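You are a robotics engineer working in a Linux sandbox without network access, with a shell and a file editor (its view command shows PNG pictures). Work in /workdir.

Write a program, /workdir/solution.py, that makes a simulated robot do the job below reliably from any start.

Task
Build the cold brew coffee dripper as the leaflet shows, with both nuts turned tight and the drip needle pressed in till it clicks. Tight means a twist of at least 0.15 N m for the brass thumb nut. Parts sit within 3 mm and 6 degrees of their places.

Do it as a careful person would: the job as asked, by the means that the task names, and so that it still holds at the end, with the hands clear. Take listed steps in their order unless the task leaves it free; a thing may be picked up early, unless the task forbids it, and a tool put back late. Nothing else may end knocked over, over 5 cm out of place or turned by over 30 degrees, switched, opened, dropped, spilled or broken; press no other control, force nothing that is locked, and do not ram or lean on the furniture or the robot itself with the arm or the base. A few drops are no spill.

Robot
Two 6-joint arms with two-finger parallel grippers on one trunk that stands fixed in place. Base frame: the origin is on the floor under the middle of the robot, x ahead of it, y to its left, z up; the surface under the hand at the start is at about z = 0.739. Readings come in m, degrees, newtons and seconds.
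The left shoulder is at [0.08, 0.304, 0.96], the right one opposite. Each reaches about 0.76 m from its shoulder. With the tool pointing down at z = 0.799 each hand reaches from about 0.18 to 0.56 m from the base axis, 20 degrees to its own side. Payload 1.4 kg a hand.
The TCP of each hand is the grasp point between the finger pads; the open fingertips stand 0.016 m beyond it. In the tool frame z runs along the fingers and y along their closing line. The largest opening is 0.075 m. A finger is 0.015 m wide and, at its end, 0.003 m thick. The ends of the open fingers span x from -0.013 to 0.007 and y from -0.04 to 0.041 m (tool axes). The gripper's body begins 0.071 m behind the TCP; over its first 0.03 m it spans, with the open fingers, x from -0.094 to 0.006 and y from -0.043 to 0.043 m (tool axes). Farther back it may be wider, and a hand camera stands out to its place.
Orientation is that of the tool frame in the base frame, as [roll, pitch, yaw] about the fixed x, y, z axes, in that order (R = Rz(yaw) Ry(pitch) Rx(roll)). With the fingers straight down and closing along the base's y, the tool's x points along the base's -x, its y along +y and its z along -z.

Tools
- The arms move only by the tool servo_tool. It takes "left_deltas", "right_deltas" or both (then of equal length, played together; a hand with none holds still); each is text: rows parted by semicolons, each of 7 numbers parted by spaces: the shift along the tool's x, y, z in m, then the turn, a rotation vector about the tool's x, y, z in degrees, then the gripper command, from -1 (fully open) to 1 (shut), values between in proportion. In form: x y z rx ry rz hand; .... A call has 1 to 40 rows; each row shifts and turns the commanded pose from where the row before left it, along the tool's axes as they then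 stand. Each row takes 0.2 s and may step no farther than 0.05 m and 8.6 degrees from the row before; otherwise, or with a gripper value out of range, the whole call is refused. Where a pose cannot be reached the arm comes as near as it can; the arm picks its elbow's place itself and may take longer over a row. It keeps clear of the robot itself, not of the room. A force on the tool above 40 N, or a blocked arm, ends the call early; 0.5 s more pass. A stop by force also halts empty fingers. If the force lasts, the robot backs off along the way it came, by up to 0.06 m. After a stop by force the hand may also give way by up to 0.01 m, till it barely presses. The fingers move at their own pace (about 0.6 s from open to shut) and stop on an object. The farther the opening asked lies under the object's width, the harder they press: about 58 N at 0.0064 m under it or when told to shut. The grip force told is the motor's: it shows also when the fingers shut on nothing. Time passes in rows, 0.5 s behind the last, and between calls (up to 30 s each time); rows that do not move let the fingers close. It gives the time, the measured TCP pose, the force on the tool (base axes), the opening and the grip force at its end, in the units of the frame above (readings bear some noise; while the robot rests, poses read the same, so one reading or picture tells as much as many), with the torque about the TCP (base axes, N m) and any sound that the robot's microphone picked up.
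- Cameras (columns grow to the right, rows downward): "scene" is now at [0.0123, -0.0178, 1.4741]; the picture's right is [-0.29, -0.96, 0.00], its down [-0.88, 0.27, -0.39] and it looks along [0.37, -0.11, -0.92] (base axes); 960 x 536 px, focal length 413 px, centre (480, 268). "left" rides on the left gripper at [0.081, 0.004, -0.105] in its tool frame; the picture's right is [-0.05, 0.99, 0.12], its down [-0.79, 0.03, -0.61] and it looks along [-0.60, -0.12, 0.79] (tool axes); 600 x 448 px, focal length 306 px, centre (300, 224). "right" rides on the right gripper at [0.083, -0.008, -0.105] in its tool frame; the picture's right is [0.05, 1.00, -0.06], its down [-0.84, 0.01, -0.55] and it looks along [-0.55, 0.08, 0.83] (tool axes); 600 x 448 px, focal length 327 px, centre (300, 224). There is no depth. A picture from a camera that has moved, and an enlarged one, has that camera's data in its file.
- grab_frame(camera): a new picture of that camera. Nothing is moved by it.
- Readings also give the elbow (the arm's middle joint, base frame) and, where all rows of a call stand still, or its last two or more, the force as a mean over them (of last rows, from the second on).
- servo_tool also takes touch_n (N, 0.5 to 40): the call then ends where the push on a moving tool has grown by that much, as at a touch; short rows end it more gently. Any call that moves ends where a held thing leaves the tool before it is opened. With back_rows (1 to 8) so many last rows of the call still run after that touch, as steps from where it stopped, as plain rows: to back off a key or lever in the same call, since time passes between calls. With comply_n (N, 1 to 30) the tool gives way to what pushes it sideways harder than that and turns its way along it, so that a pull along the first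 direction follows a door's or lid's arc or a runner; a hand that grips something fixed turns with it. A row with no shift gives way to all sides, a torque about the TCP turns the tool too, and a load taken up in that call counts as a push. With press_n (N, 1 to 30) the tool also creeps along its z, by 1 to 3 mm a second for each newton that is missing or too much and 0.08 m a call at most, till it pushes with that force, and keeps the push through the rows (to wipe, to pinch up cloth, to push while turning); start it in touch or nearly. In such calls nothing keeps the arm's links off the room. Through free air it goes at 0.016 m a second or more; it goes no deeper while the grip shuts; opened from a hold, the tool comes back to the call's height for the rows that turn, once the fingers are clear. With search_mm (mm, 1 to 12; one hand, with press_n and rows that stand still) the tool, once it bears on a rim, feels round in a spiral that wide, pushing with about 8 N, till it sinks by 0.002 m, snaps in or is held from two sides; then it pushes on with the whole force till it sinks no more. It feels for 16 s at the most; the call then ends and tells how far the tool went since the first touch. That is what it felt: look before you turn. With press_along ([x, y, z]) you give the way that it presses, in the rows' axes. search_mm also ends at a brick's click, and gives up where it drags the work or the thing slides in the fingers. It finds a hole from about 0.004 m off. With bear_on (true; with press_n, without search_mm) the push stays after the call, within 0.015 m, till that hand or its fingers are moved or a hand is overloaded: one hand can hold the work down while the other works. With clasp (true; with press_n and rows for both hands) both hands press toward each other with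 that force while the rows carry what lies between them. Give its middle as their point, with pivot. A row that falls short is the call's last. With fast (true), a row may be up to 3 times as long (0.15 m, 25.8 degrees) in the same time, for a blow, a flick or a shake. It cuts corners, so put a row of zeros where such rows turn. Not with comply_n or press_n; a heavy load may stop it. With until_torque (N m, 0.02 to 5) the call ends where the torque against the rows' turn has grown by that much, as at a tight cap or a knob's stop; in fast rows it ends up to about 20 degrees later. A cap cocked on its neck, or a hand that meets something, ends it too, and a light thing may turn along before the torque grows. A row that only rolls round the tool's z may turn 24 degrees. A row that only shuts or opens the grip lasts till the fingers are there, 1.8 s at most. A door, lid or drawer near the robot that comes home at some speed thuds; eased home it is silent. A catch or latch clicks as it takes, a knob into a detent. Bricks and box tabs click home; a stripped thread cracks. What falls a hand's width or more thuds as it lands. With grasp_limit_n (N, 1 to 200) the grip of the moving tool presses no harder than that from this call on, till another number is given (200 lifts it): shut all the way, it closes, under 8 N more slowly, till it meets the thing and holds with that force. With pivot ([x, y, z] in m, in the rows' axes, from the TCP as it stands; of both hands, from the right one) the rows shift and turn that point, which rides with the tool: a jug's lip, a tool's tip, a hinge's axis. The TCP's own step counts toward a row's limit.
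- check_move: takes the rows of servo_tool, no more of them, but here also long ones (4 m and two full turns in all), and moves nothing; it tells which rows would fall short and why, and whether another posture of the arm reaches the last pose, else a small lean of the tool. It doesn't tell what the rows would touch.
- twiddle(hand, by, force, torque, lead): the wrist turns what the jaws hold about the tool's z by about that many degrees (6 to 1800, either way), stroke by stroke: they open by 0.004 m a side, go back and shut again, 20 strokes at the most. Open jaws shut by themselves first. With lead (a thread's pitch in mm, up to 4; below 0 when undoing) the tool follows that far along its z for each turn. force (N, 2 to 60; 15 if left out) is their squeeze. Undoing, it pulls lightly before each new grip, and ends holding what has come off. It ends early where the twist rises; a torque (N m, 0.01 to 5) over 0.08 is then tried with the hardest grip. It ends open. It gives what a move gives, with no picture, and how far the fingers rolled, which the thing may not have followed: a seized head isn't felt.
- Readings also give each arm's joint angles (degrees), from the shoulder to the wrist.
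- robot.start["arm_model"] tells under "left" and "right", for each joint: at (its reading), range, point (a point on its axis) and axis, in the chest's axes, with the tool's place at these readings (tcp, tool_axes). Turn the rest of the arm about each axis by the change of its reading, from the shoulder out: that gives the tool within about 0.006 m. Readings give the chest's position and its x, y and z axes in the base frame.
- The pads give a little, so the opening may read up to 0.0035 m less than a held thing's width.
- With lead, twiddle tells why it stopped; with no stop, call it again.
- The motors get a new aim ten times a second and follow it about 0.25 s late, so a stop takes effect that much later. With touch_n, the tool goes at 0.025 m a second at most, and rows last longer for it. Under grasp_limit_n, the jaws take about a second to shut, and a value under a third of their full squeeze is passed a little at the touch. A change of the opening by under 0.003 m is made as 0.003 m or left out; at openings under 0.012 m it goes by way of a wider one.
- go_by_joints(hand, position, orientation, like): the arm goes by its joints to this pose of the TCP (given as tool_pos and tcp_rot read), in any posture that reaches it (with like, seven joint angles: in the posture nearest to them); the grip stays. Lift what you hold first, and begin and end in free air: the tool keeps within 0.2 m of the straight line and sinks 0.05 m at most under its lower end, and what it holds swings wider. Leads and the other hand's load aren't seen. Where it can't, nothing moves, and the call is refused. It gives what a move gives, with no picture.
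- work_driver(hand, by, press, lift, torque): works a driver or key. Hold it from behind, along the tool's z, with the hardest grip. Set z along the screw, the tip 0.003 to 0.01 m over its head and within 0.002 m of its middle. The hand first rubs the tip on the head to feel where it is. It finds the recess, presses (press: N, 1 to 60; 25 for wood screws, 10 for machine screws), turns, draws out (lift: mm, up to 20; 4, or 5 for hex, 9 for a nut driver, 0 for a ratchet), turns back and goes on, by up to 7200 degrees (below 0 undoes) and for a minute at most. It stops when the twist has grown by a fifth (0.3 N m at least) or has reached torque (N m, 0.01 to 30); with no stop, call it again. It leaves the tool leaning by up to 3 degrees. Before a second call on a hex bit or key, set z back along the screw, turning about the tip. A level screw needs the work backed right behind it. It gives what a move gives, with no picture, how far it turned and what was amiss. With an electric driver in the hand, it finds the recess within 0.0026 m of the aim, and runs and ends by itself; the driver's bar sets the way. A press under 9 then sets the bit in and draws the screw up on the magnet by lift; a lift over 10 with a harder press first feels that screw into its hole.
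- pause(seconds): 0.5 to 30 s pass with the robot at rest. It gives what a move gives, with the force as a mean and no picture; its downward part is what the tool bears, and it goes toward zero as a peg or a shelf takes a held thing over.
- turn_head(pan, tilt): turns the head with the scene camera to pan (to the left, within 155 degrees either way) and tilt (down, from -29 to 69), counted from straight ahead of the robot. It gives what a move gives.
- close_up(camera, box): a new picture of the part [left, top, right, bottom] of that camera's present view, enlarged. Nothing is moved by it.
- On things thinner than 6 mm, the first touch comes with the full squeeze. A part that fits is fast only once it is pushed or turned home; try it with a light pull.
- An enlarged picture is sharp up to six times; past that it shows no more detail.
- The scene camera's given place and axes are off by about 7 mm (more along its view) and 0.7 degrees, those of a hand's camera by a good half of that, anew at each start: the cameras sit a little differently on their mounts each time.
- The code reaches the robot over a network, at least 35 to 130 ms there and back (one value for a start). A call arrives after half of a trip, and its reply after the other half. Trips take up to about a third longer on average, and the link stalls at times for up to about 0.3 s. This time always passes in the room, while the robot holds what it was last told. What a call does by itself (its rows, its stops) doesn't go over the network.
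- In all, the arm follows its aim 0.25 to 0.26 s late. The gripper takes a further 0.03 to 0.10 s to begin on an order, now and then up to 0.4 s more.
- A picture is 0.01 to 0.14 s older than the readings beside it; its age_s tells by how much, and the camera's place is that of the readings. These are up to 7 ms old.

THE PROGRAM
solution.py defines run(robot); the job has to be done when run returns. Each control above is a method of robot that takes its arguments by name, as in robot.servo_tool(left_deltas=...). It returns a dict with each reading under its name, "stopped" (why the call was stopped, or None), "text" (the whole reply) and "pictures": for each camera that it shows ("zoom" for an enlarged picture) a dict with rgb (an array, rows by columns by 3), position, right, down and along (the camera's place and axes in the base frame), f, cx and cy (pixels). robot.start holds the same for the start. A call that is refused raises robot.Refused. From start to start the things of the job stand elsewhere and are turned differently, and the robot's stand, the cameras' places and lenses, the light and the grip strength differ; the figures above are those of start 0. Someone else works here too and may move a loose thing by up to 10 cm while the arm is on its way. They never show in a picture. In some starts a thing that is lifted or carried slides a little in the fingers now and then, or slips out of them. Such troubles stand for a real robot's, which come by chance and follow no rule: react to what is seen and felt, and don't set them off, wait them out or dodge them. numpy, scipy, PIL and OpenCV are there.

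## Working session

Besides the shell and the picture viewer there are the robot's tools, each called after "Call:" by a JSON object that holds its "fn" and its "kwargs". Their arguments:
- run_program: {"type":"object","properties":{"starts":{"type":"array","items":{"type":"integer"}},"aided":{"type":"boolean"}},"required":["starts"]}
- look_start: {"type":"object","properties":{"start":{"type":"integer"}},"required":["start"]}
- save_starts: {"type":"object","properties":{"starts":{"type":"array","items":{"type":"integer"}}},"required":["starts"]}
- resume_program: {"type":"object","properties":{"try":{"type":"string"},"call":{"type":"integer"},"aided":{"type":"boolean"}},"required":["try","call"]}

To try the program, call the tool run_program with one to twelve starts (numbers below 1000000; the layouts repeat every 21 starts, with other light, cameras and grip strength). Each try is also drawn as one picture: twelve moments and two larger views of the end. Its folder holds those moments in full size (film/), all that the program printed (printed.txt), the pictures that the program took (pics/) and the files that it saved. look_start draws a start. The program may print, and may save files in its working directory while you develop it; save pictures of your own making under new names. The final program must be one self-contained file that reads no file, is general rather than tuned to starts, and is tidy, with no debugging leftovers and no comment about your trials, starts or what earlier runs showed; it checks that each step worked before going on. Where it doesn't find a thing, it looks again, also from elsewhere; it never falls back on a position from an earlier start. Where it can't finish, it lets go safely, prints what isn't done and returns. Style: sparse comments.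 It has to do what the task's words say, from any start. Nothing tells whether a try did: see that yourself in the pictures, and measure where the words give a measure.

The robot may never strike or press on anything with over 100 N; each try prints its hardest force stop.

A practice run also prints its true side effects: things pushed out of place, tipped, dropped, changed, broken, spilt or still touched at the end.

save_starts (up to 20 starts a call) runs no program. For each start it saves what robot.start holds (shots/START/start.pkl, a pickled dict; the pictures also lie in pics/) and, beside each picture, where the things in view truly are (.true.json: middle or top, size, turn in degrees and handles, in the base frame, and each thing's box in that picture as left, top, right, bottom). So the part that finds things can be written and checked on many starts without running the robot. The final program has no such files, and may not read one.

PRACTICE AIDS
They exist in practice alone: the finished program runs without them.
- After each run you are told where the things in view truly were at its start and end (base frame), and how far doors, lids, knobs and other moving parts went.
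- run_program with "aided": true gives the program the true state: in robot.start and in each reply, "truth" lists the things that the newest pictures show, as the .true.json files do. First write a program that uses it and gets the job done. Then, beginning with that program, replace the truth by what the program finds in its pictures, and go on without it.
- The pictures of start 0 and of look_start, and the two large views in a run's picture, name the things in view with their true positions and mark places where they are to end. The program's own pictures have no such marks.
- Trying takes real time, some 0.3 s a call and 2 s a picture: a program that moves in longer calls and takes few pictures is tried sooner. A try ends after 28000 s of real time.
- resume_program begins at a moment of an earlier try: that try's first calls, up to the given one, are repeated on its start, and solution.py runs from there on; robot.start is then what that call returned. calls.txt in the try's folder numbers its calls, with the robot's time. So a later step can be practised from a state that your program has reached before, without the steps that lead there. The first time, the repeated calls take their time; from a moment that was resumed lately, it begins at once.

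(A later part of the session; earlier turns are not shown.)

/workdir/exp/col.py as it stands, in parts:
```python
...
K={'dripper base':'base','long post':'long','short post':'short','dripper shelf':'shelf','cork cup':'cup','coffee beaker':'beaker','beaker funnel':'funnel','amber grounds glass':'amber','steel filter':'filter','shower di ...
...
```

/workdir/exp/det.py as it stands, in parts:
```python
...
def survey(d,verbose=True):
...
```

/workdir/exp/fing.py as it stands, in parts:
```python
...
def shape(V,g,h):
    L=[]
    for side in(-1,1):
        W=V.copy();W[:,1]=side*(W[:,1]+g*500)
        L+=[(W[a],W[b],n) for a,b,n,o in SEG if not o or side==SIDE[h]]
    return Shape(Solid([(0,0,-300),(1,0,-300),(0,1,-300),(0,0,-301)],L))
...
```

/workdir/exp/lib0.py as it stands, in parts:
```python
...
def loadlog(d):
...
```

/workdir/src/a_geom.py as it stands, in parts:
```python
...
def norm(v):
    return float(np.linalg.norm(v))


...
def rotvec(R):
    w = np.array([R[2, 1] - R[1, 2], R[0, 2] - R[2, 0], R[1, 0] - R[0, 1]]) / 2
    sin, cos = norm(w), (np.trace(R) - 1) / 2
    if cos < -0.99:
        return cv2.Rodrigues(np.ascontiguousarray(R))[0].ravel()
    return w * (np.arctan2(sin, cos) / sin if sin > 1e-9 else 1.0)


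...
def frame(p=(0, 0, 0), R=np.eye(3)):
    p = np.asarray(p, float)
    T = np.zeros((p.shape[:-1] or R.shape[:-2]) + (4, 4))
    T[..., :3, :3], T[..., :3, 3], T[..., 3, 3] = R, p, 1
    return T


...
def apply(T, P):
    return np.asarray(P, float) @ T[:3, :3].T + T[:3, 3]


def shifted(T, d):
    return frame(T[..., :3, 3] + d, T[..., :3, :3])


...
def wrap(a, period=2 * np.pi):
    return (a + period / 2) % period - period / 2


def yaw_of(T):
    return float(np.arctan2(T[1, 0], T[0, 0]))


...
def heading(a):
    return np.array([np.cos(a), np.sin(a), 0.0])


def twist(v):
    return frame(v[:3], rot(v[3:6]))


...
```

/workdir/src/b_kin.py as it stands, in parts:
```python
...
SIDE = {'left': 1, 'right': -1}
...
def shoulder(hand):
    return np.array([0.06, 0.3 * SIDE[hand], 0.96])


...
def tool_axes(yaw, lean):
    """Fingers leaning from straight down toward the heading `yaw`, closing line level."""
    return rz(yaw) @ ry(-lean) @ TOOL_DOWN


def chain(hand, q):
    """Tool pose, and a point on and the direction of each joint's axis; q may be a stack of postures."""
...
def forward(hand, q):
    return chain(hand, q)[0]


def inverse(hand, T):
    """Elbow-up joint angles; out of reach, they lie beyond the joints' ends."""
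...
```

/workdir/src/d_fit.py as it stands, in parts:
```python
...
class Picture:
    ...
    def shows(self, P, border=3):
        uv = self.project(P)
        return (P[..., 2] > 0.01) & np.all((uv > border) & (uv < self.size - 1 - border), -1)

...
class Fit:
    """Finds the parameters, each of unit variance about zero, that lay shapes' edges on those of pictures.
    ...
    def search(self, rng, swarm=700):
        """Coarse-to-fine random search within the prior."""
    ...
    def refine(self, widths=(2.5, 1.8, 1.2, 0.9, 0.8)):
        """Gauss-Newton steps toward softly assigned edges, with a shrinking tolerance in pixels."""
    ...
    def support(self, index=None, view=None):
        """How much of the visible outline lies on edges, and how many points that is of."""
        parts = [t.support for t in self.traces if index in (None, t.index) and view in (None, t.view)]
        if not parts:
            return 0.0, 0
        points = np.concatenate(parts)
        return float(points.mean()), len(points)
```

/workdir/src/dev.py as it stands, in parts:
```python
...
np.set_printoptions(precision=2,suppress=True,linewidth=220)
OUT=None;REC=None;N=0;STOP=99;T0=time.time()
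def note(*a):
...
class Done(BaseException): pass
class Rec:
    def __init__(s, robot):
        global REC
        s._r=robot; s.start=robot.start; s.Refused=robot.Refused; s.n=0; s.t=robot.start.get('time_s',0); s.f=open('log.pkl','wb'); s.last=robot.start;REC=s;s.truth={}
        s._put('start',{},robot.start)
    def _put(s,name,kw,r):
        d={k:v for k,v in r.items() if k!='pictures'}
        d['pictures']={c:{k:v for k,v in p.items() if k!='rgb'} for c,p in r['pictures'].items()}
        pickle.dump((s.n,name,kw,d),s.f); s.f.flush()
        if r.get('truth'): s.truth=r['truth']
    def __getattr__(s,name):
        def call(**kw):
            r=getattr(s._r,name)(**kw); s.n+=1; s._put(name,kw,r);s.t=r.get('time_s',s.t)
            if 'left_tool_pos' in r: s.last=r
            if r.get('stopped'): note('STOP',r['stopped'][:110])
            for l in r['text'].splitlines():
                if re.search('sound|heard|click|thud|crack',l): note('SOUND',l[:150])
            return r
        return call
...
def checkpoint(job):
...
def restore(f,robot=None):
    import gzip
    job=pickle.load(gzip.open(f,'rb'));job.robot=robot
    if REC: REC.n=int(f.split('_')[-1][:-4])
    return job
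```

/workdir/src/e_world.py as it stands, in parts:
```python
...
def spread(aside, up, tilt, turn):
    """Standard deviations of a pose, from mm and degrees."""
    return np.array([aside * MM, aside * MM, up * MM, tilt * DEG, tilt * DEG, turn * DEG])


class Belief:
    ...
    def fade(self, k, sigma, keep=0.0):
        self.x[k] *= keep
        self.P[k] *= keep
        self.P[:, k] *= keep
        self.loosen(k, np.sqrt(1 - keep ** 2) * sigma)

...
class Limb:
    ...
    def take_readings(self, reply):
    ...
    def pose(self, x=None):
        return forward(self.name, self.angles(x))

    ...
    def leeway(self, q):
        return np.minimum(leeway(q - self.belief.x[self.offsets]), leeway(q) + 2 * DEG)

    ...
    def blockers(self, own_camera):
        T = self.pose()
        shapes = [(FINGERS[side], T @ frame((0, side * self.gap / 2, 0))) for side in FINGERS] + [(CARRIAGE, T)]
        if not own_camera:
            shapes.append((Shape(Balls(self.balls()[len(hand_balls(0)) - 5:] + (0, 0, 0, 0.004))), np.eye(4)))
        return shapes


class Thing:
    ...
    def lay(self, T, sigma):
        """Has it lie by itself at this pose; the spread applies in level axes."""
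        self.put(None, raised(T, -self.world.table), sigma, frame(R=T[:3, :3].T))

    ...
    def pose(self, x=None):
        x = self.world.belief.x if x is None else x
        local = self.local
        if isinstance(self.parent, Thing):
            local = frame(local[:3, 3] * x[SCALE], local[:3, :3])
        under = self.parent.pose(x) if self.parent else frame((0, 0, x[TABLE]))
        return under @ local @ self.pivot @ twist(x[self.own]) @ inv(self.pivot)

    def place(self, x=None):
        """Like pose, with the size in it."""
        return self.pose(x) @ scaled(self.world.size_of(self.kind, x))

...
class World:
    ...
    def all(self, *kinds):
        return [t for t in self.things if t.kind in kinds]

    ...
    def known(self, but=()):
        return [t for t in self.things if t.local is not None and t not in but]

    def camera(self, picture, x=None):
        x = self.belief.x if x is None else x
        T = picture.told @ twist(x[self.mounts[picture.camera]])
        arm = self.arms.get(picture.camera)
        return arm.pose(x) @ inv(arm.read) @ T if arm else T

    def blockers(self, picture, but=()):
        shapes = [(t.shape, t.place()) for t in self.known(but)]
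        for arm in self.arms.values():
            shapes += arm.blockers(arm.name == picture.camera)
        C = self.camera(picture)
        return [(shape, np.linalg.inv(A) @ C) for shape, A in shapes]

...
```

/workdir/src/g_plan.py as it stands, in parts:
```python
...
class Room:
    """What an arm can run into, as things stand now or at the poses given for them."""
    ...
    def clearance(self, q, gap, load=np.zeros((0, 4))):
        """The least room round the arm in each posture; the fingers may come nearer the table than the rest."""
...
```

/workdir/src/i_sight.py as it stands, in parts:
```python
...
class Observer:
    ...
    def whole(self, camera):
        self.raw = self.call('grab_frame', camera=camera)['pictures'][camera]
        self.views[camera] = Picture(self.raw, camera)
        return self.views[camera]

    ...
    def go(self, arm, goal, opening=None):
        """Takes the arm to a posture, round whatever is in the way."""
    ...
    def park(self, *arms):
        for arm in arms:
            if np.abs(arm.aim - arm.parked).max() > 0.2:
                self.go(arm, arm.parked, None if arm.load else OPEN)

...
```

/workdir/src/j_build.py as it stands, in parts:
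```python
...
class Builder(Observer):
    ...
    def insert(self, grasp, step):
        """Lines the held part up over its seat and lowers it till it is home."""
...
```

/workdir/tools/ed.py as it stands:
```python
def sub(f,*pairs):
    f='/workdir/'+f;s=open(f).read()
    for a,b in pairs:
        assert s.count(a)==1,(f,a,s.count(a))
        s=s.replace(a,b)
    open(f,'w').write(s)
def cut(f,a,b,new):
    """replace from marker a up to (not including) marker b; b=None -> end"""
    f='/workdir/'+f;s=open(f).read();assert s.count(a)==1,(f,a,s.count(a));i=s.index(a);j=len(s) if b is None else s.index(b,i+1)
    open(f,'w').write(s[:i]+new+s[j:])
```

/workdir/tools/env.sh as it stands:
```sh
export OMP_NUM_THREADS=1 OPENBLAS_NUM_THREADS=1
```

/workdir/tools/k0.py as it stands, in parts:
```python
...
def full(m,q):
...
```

```bash
cd /workdir && . tools/env.sh && python - <<'E'
import sys; sys.path.insert(0,'tools')
from ed import *
sub('src/dev.py',("OUT=None;REC=None;","LIMIT=3000;BEAT=time.time();OUT=None;REC=None;"),
("class Rec:\n","""def watchdog():
    import faulthandler
    while time.time()-BEAT<240 and time.time()-T0<LIMIT: time.sleep(2)
    faulthandler.dump_traceback(open('hang.txt','w'));os._exit(3)
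class Rec:
"""),
("        s._put('start',{},robot.start)\n","        s._put('start',{},robot.start)\n        import threading;threading.Thread(target=watchdog,daemon=True).start()\n"),
("    def _put(s,name,kw,r):\n","    def _put(s,name,kw,r):\n        global BEAT;BEAT=time.time()\n"))
E
cat > solution.py <<'E'
import sys; sys.path.insert(0,'/workdir/src')
from j_build import *
import dev, traceback
def postures(job,arm,rng):
    w=job.world;s=SIDE[arm.name];Q=[];room=Room(w,arm)
    for _ in range(4000):
        a=-s*rng.uniform(-30,75)*DEG;r=rng.uniform(.2,.55)
        T=frame(shoulder(arm.name)*(1,1,0)+r*heading(a)+UP*rng.uniform(.86,1.12),tool_axes(a+rng.uniform(-90,90)*DEG,rng.uniform(-35,35)*DEG))
        q=inverse(arm.name,T)
        if arm.leeway(q)<3*DEG or room.clearance(q,OPEN)<.028: continue
        back=inv(T@arm.mount);v=job.views[arm.name]
        if sum(t.shape.reach/norm(apply(back,t.middle)) for t in w.known() if t.kind not in (*FITTINGS,*CLARITY) and v.shows(apply(back,t.middle),30))<.7: continue
        Q.append(q)
        if len(Q)==45: break
    return Q
def run(robot):
    dev.LIMIT=900
    job=Builder(dev.Rec(robot));job.survey();dev.checkpoint(job);rng=np.random.default_rng(1)
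    for arm in job.arms:
        Q=postures(job,arm,rng)
        for _ in range(len(Q)):
            q=Q.pop(int(np.argmin([np.abs(q-arm.aim).sum() for q in Q])))
            try: job.go(arm,q)
            except Setback: continue
            job.call('pause',seconds=.5);job.whole(arm.name)
        job.park(arm)
if __name__=='__main__':
    job=dev.restore('runs/017_start2/state_25.pkl')
    for a in job.arms:
        Q=np.array(postures(job,a,np.random.default_rng(1)));print(len(Q),Q.min(0)/DEG,Q.max(0)/DEG)
E
time timeout 200 python solution.py
```

```text
45 [-74.45 -18.87  26.    22.42 -27.29 -66.09] [ 34.51  63.44 131.82  84.97  32.54  97.63]
45 [-17.3  -22.78  44.15  27.7  -30.33 -72.33] [ 77.03  57.23 142.33  85.25  32.54  89.71]
real	0m0.920s
user	0m0.459s
sys	0m0.071s
```

Call:
{"fn": "run_program", "kwargs": {"starts": [2,3], "aided": true}}

```text
start 2: the program ran to its end; ended at 356 s after 297 calls; force stops 0; side effects: none; picture: runs/018_start2/film.png
truly, at the start (base frame, m): dripper base middle [0.36, 0.052, 0.757], turned -87.0 degrees; long post middle [0.605, 0.218, 0.829], turned 86.0 degrees; short post middle [0.608, 0.171, 0.809], turned -4.0 degrees; long post middle [0.601, 0.265, 0.829], turned -90.0 degrees; short post middle [0.612, 0.124, 0.809], turned 6.0 degrees; dripper shelf middle [0.358, -0.154, 0.766], turned -166.0 degrees; dripper shelf middle [0.379, -0.271, 0.766], turned -161.0 degrees; cork cup middle [0.558, -0.26, 0.76], turned -155.0 degrees; coffee beaker middle [0.438, 0.294, 0.787], turned 84.0 degrees; beaker funnel middle [0.558, -0.421, 0.755], turned -98.0 degrees; amber grounds glass middle [0.333, 0.206, 0.776], turned -107.0 degrees; steel filter middle [0.551, 0.413, 0.769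], turned -80.0 degrees; shower dish middle [0.537, 0.046, 0.753], turned 113.0 degrees; blue water flask middle [0.516, -0.147, 0.783], turned -97.0 degrees; flask lid middle [0.327, 0.409, 0.752], turned -162.0 degrees; brass thumb nut middle [0.407, -0.47, 0.752], turned -122.0 degrees
truly, at the end (base frame, m): dripper base middle [0.36, 0.052, 0.757], turned -87.0 degrees; long post middle [0.605, 0.218, 0.829], turned 86.0 degrees; short post middle [0.608, 0.171, 0.809], turned -4.0 degrees; long post middle [0.601, 0.265, 0.829], turned -90.0 degrees; short post middle [0.612, 0.124, 0.809], turned 6.0 degrees; dripper shelf middle [0.358, -0.154, 0.766], turned -166.0 degrees; dripper shelf middle [0.379, -0.271, 0.766], turned -161.0 degrees; cork cup middle [0.558, -0.26, 0.76], turned -155.0 degrees; coffee beaker middle [0.438, 0.294, 0.787], turned 84.0 degrees; beaker funnel middle [0.558, -0.421, 0.755], turned -98.0 degrees; amber grounds glass middle [0.333, 0.206, 0.776], turned -107.0 degrees; steel filter middle [0.551, 0.413, 0.769], turned -80.0 degrees; shower dish middle [0.537, 0.046, 0.753], turned 113.0 degrees; blue water flask middle [0.516, -0.147, 0.783], turned -97.0 degrees; flask lid middle [0.327, 0.409, 0.752], turned -162.0 degrees; brass thumb nut middle [0.407, -0.47, 0.752], turned -122.0 degrees

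start 3: the program ran to its end; ended at 354 s after 297 calls; force stops 0; side effects: none; picture: runs/018_start3/film.png
truly, at the start (base frame, m): dripper base middle [0.414, 0.225, 0.752], turned -99.0 degrees; long post middle [0.571, 0.521, 0.818], turned 96.0 degrees; short post middle [0.574, 0.478, 0.8], turned 180.0 degrees; long post middle [0.568, 0.564, 0.818], turned -167.0 degrees; short post middle [0.578, 0.435, 0.8], turned 84.0 degrees; dripper shelf middle [0.437, 0.076, 0.76], turned 154.0 degrees; dripper shelf middle [0.433, -0.058, 0.76], turned 0.0 degrees; cork cup middle [0.261, 0.57, 0.755], turned 171.0 degrees; coffee beaker middle [0.393, 0.367, 0.78], turned 24.0 degrees; beaker funnel middle [0.643, -0.036, 0.751], turned 33.0 degrees; amber grounds glass middle [0.452, 0.402, 0.769], turned 154.0 degrees; steel filter middle [0.582, 0.275, 0.763], turned -39.0 degrees; shower dish middle [0.339, 0.52, 0.748], turned 106.0 degrees; blue water flask middle [0.592, 0.18, 0.776], turned 140.0 degrees; flask lid middle [0.566, -0.245, 0.747], turned -30.0 degrees; brass thumb nut middle [0.28, -0.034, 0.748], turned -11.0 degrees
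truly, at the end (base frame, m): dripper base middle [0.414, 0.225, 0.752], turned -99.0 degrees; long post middle [0.571, 0.521, 0.818], turned 96.0 degrees; short post middle [0.574, 0.478, 0.8], turned 180.0 degrees; long post middle [0.568, 0.564, 0.818], turned -167.0 degrees; short post middle [0.578, 0.435, 0.8], turned 84.0 degrees; dripper shelf middle [0.437, 0.076, 0.76], turned 154.0 degrees; dripper shelf middle [0.433, -0.058, 0.76], turned 0.0 degrees; cork cup middle [0.261, 0.57, 0.755], turned 171.0 degrees; coffee beaker middle [0.393, 0.367, 0.78], turned 24.0 degrees; beaker funnel middle [0.643, -0.036, 0.751], turned 33.0 degrees; amber grounds glass middle [0.452, 0.402, 0.769], turned 154.0 degrees; steel filter middle [0.582, 0.275, 0.763], turned -39.0 degrees; shower dish middle [0.339, 0.52, 0.748], turned 106.0 degrees; blue water flask middle [0.592, 0.18, 0.776], turned 140.0 degrees; flask lid middle [0.566, -0.245, 0.747], turned -30.0 degrees; brass thumb nut middle [0.28, -0.034, 0.748], turned -11.0 degrees
```

```bash
cd /workdir && . tools/env.sh && cat > exp/cal2.py <<'E'
import sys; sys.path[:0]=['/workdir/exp','/workdir/tools','/workdir/src']
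from lib0 import loadlog
from j_build import *
from col import K
import dev,glob,pickle
from PIL import Image
def truth_world(L,job):
    w=job.world;T=[t for t in L[0][3]['truth'] if t['name'] in K]
    b=T[0];old={t:t.pose() for t in w.known()};used=[]
    w.belief.fade(np.array([0,1]),np.array([.002,.0004]));w.belief.x[:2]=b['size'][0]/.2,b['foot_top_z'][0]
    for t in T:
        c=[x for x in w.all(K[t['name']]) if x not in used and x in old]
        if not c: continue
        x=min(c,key=lambda x:norm(old[x][:2,3]-t['centre'][:2]));used.append(x)
        yaw=yaw_of(old[x]);per=SYMMETRY.get(x.kind,0)
        if per: yaw+=wrap(t['yaw']*DEG-yaw,np.pi/2)
        x.lay(frame((*t['centre'][:2],t['foot_top_z'][0]),rz(yaw)),spread(.4,.3,0,.5))
    return w,used
def pic(r,cam): return Picture(dict(list(r['pictures'].values())[0],rgb=np.array(Image.open(r['file']).convert('RGB'))),cam)
def one(d):
    L=loadlog(d);job=dev.restore(sorted(glob.glob(d+'/state_*.pkl'),key=len)[0]);dev.OUT=open('/tmp/o.txt','w')
    B0=job.base.position;w,used=truth_world(L,job);shift=job.base.position-B0;out=[]
    for n,name,kw,r in L:
        if 'left_tool_pos' in r:
            for a in job.arms: a.take_readings(r)
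        if 'file' in r and kw['camera'] in SIDE:
            a=w.arms[kw['camera']];p=pic(r,a.name);C=shifted(w.camera(p),shift);back=inv(C)
            seen=[t for t in used if t.kind not in CLARITY and p.shows(apply(back,t.corners),5).any()]
            if not seen: continue
            P=np.array([t.place() for t in seen]);bl=w.blockers(p,seen);sig=spread(6,6,.7,.7)
            f=max([Fit([(p,bl)],[t.shape for t in seen],lambda z:np.array([inv(C@twist(z*sig))@P]),6).search(w.rng).refine() for _ in range(2)],key=Fit.support)
            C=C@twist(f.x*sig);f=Fit([(p,bl)],[t.shape for t in seen],lambda z:np.array([inv(C@twist(z*sig))@P]),6).refine()
            out.append((n,a.name,a.q,inv(a.read)@p.told,C@twist(f.x*sig),f.information/np.outer(sig,sig),f.support()))
    pickle.dump(out,open(d+'/cams.pkl','wb'));return np.array([o[6][0] for o in out])
if __name__=='__main__':
    from multiprocessing import Pool
    with Pool(2) as P: print(P.map(one,sys.argv[1:]))
E
timeout 500 python exp/cal2.py runs/018_start2 runs/018_start3
cat > exp/cal3.py <<'E'
import sys; sys.path[:0]=['/workdir/exp','/workdir/src']
from e_world import *
import pickle
from scipy.optimize import least_squares
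np.set_printoptions(precision=2,suppress=True,linewidth=220)
def levers(h,q):
    T,points,axes=chain(h,q);arm=apply(T,(-0.044,0,-0.11))-points
    return axes[:,1]*arm[:,0]-axes[:,0]*arm[:,1]
for d in sys.argv[1:]:
  out=pickle.load(open(d+'/cams.pkl','rb'))
  for h in SIDE:
    D=[o for o in out if o[1]==h and o[6][0]>.7];G=[levers(h,o[2]) for o in D]
    Wt=[np.linalg.cholesky(np.linalg.inv(np.linalg.inv(o[5])+np.diag(spread(.5,.5,.1,.1)**2))).T for o in D]
    for name,use in dict(plain=(0,0,0,0),sag=(1,0,0,0),base=(1,1,0,0),gain=(1,0,1,0),sine=(1,0,1,1),all=(1,1,1,1)).items():
      def res(x,raw=False):
        r=[];S=frame(shoulder(h));W=S@twist(use[1]*x[18:24]*spread(6,6,.5,.5))@inv(S)
        for o,g,wt in zip(D,G,Wt):
            q=o[2];u=q-np.array([0,.4,1.5,1,0,0])
            C=W@forward(h,q+x[:6]*3*DEG+use[0]*x[12:18]*g*4*DEG+use[2]*x[24:30]*np.sin(u)*2*DEG+use[3]*x[30:36]*(np.cos(u)-1)*2*DEG)@o[3]@twist(x[6:12]*spread(2.5,5,.3,.3))
            E=inv(o[4])@C;e=np.r_[E[:3,3],rotvec(E[:3,:3])]
            r.append(np.r_[(apply(E,(0,0,.2))-(0,0,.2))*1000,e[3:]/DEG] if raw else wt@e)
        return np.array(r) if raw else np.r_[np.concatenate(r),x]
      x=least_squares(res,np.zeros(36),loss='soft_l1',f_scale=3).x;R=res(x,True)
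      print(d[-2:],h,len(D),name,'rms',np.sqrt((R**2).mean(0)),'cam',x[6:9]*(2.5,2.5,5),*(['sag',x[12:18]*4] if name=='all' else []),*(['base',x[18:24]*(6,6,6,.5,.5,.5)]*use[1]),*(['sin',x[24:30]*2]*use[2]),*(['cos',x[30:36]*2]*use[3]))
E
timeout 500 python exp/cal3.py runs/018_start2 runs/018_start3
```

```text
[array([0.81, 0.83, 0.84, 0.8 , 0.82, 0.82, 0.83, 0.8 , 0.83, 0.81, 0.81, 0.81, 0.85, 0.83, 0.77, 0.8 , 0.81, 0.79, 0.82, 0.79, 0.84, 0.83, 0.83, 0.85, 0.83, 0.82, 0.83, 0.82, 0.84, 0.84, 0.81, 0.81, 0.81, 0.85, 0.79,
       0.82, 0.81, 0.85, 0.82, 0.78, 0.77, 0.87, 0.83, 0.84, 0.88, 0.85, 0.81, 0.8 , 0.81, 0.82, 0.85, 0.82, 0.81, 0.82, 0.84, 0.83, 0.79, 0.84, 0.8 , 0.78, 0.78, 0.8 , 0.79, 0.79, 0.81, 0.8 , 0.79, 0.77, 0.79, 0.82,
       0.82, 0.8 , 0.79, 0.8 , 0.78, 0.79, 0.79, 0.8 , 0.77, 0.79, 0.78, 0.79, 0.79, 0.79, 0.78, 0.81, 0.81, 0.8 , 0.83, 0.79, 0.8 , 0.79, 0.77, 0.78, 0.78, 0.76]), array([0.82, 0.82, 0.83, 0.87, 0.84, 0.84, 0.78, 0.79, 0.81, 0.83, 0.83, 0.8 , 0.82, 0.82, 0.81, 0.82, 0.82, 0.82, 0.8 , 0.79, 0.78, 0.78, 0.81, 0.77, 0.79, 0.81, 0.81, 0.83, 0.8 , 0.79, 0.78, 0.78, 0.76, 0.75, 0.46,
       0.79, 0.79, 0.81, 0.81, 0.77, 0.77, 0.76, 0.83, 0.82, 0.79, 0.79, 0.81, 0.79, 0.82, 0.82, 0.43, 0.84, 0.85, 0.87, 0.85, 0.84, 0.81, 0.83, 0.83, 0.81, 0.83, 0.85, 0.85, 0.85, 0.85, 0.83, 0.84, 0.83, 0.85, 0.83,
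       0.85, 0.85, 0.85, 0.86, 0.85, 0.82, 0.76, 0.81, 0.85, 0.83, 0.83, 0.83, 0.82, 0.83, 0.79, 0.81, 0.83, 0.84, 0.84, 0.83, 0.83, 0.82, 0.83, 0.86, 0.87, 0.8 ])]
t2 left 48 plain rms [1.25 1.73 1.47 0.33 0.36 0.35] cam [-1.64  1.23 -4.16]
t2 left 48 sag rms [1.31 1.7  1.41 0.3  0.33 0.33] cam [-1.63  0.69 -3.55]
t2 left 48 base rms [0.94 0.52 0.5  0.13 0.17 0.13] cam [-0.16  1.38 -2.35] base [-2.11 -0.51 -0.91  0.13 -1.45  0.02]
t2 left 48 gain rms [1.34 1.66 1.44 0.3  0.35 0.3 ] cam [-1.69  0.87 -3.44] sin [ 0.25  0.08  0.14  0.23  0.42 -0.12]
t2 left 48 sine rms [1.32 1.57 1.37 0.28 0.34 0.3 ] cam [-1.77  1.05 -3.53] sin [ 0.29 -0.68  0.13  0.31  0.63 -0.07] cos [-0.07 -1.29 -0.54  0.78  1.65  0.08]
t2 left 48 all rms [0.91 0.52 0.51 0.12 0.15 0.12] cam [-0.18  1.37 -2.52] sag [0.   1.13 0.34 6.15 0.18 0.  ] base [-2.27 -0.47 -0.74  0.11 -1.46  0.02] sin [-0.02  0.02  0.09  0.15 -0.7  -0.12] cos [-0.11 -0.02 -0.02  0.5  -0.18  0.1 ]
t2 right 48 plain rms [5.85 5.07 4.56 0.36 0.3  0.27] cam [1.19 1.7  4.98]
t2 right 48 sag rms [5.57 3.6  3.68 0.38 0.38 0.34] cam [1.1  1.56 4.86]
t2 right 48 base rms [1.73 1.23 0.77 0.15 0.15 0.18] cam [ 3.1   1.95 -3.05] base [22.08  3.24 -4.56 -0.11 -1.15 -0.  ]
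t2 right 48 gain rms [4.45 2.92 2.71 0.43 0.4  0.47] cam [1.   1.35 2.99] sin [-1.32  1.26 -0.38 -1.03  0.03 -0.28]
t2 right 48 sine rms [4.53 2.66 2.44 0.43 0.42 0.44] cam [0.84 1.21 3.22] sin [-1.77  1.11 -0.85 -0.57  0.13 -0.3 ] cos [-0.93  3.71 -2.65  2.7   2.   -0.41]
t2 right 48 all rms [1.26 0.95 0.58 0.17 0.15 0.16] cam [ 3.01  1.99 -3.24] sag [-0.    0.12 -0.48 12.71 -0.51 -0.  ] base [21.74  3.32 -3.92 -0.07 -1.18 -0.  ] sin [-0.24 -0.25 -0.76  0.32 -0.84 -0.09] cos [-0.18  1.58 -1.53  0.97  0.15 -0.02]
t3 left 46 plain rms [6.39 5.04 4.63 0.27 0.33 0.31] cam [ -6.47   5.57 -11.15]
t3 left 46 sag rms [6.49 3.77 3.89 0.29 0.33 0.31] cam [-7.11  2.11 -7.71]
t3 left 46 base rms [0.69 0.53 0.65 0.12 0.14 0.1 ] cam [-6.49  1.07 -0.46] base [-20.18   1.56   1.87   0.07  -1.07   0.  ]
t3 left 46 gain rms [3.95 2.   2.23 0.34 0.75 0.35] cam [-7.31  1.51 -5.45] sin [ 1.56 -2.15 -0.45  0.67 -0.01  0.27]
t3 left 46 sine rms [3.91 1.93 2.19 0.34 0.76 0.36] cam [-7.3   1.49 -5.5 ] sin [ 1.59 -2.12 -0.29  0.75 -0.11  0.23] cos [ 0.04 -1.99  0.46  0.83 -0.39 -0.22]
t3 left 46 all rms [0.64 0.54 0.6  0.11 0.13 0.11] cam [-6.35  1.24 -0.77] sag [-0.    2.11 -3.54  8.08  0.44  0.  ] base [-20.4    1.74   0.51   0.06  -1.09   0.  ] sin [-0.05 -0.25 -0.2  -0.34 -0.87 -0.06] cos [-0.09 -0.79  0.08  0.25 -0.98  0.02]
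t3 right 48 plain rms [3.03 3.92 3.03 0.42 0.25 0.22] cam [-1.   -2.07 -2.14]
t3 right 48 sag rms [2.75 3.57 2.66 0.37 0.3  0.26] cam [-0.77 -1.58 -2.95]
t3 right 48 base rms [1.19 0.68 0.69 0.11 0.14 0.12] cam [ 1.29 -2.1  -6.83] base [13.87  0.85 -0.97 -0.06 -1.29  0.01]
t3 right 48 gain rms [2.22 3.02 1.96 0.37 0.39 0.29] cam [-0.46 -1.83 -4.67] sin [-0.85 -0.07 -0.29 -0.63  0.9  -0.36]
t3 right 48 sine rms [2.3  2.94 1.91 0.35 0.37 0.3 ] cam [-0.53 -1.68 -4.58] sin [-1.07  0.47 -0.38 -0.53  0.77 -0.32] cos [-0.43  1.28 -0.61 -0.85 -1.19  0.2 ]
t3 right 48 all rms [1.13 0.58 0.63 0.12 0.15 0.11] cam [ 1.27 -2.35 -6.62] sag [ 0.   -1.51 -0.21  8.63 -0.37  0.  ] base [13.65  0.98 -0.08 -0.01 -1.32  0.01] sin [-0.14  0.62 -0.1   0.08 -0.89 -0.05] cos [-0.16  0.25 -0.44  0.55 -0.11  0.  ]
```

```bash
cd /workdir && . tools/env.sh && cat > exp/cal4.py <<'E'
import sys; sys.path[:0]=['/workdir/exp','/workdir/src']
from e_world import *
import pickle
from scipy.optimize import least_squares
np.set_printoptions(precision=2,suppress=True,linewidth=220)
import matplotlib; matplotlib.use('Agg')
E
python -c "import matplotlib" 2>&1; cat > exp/cal4.py <<'E'
import sys; sys.path[:0]=['/workdir/exp','/workdir/src']
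from e_world import *
import pickle
from scipy.optimize import least_squares
np.set_printoptions(precision=2,suppress=True,linewidth=220)
def levers(h,q,c=(-0.044,0,-0.11)):
    T,points,axes=chain(h,q);arm=apply(T,c)-points
    return axes[:,1]*arm[:,0]-axes[:,0]*arm[:,1]
im=np.full((4*220,6*260,3),255,'u1');row=0
for d in sys.argv[1:]:
  out=pickle.load(open(d+'/cams.pkl','rb'))
  for h in SIDE:
    D=[o for o in out if o[1]==h and o[6][0]>.7];G=np.array([levers(h,o[2]) for o in D]);Q=np.array([o[2] for o in D])
    Wt=[np.linalg.cholesky(np.linalg.inv(np.linalg.inv(o[5])+np.diag(spread(.5,.5,.1,.1)**2))).T for o in D]
    def res(x,raw=False):
        r=[];S=frame(shoulder(h));W=S@twist(x[18:24]*spread(16,6,1,.5))@inv(S)
        for o,g,wt in zip(D,G,Wt):
            q=o[2];M=o[3]@twist(x[6:12]*spread(2.5,5,.3,.3))
            C=W@forward(h,q+x[:6]*3*DEG+x[12:18]*g*8*DEG)@M
            E=inv(o[4])@C;e=np.r_[E[:3,3],rotvec(E[:3,:3])]
            r.append((inverse(h,inv(W)@o[4]@inv(M))-q)/DEG-x[:6]*3 if raw else wt@e)
        return np.array(r) if raw else np.r_[np.concatenate(r),x]
    x=least_squares(res,np.zeros(24),loss='soft_l1',f_scale=3).x;R=res(x,True)
    print(h,'off',x[:6]*3,'sag',x[12:18]*8,'base',x[18:24]*(16,16,6,1,1,.5),'sd',(R-G*x[12:18]*8).std(0),'pitch sd',(R-G*x[12:18]*8)[:,1:4].sum(1).std(),'dir',np.mean(np.sign(np.diff(Q,axis=0))*(R-G*x[12:18]*8)[1:],0))
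    for j in range(6):
        X=G[:,j] if j in (1,2,3) else Q[:,j]
        cv2.rectangle(im,(260*j,220*row),(260*j+259,220*row+219),(0,0,0))
        for a,b in zip((X-X.min())/np.ptp(X),R[:,j]-R[:,j].mean()): cv2.circle(im,(int(260*j+10+240*a),int(220*row+110-b*90)),2,(0,0,255),-1)
    row+=1
cv2.imwrite('pics/m.png',im)
E
timeout 500 python exp/cal4.py runs/018_start2 runs/018_start3
```

```text
Traceback (most recent call last):
  File "<string>", line 1, in <module>
    import matplotlib
ModuleNotFoundError: No module named 'matplotlib'
left off [ 0.64  0.67  0.37 -0.6  -1.97 -4.15] sag [ 0.    1.06  0.11  6.16 12.56  0.  ] base [-2.09 -0.52 -0.75  0.12 -1.47  0.02] sd [0.17 0.26 0.41 0.28 0.14 0.2 ] pitch sd 0.14412032129181837 dir [-0.11 -0.05 -0.04 -0.04 -0.09 -0.08]
right off [-0.16  0.09  0.63  4.96  0.3   3.26] sag [ 0.    1.89 -1.03 11.6  13.8  -0.  ] base [22.16  3.26 -4.51 -0.1  -1.18 -0.  ] sd [0.23 0.71 1.36 0.63 0.15 0.19] pitch sd 0.16451211920148134 dir [-0.16 -0.18 -0.2  -0.12 -0.06 -0.03]
left off [ 0.16 -0.25  1.44 -5.52 -1.13 -1.94] sag [ 0.    1.69 -2.56 10.34 14.12  0.  ] base [-20.17   1.56   1.98   0.07  -1.08   0.  ] sd [0.15 0.2  0.28 0.23 0.12 0.15] pitch sd 0.12572748764973177 dir [-0.08 -0.05 -0.03 -0.04 -0.07 -0.05]
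right off [ 0.44  0.4   1.66  2.74 -1.09  0.03] sag [ 0.    1.31 -3.64  9.93 15.04  0.  ] base [13.92  0.87 -0.88 -0.05 -1.31  0.01] sd [0.17 0.32 0.65 0.33 0.11 0.12] pitch sd 0.11989150441268405 dir [-0.13 -0.05 -0.06 -0.06 -0.06 -0.05]
```

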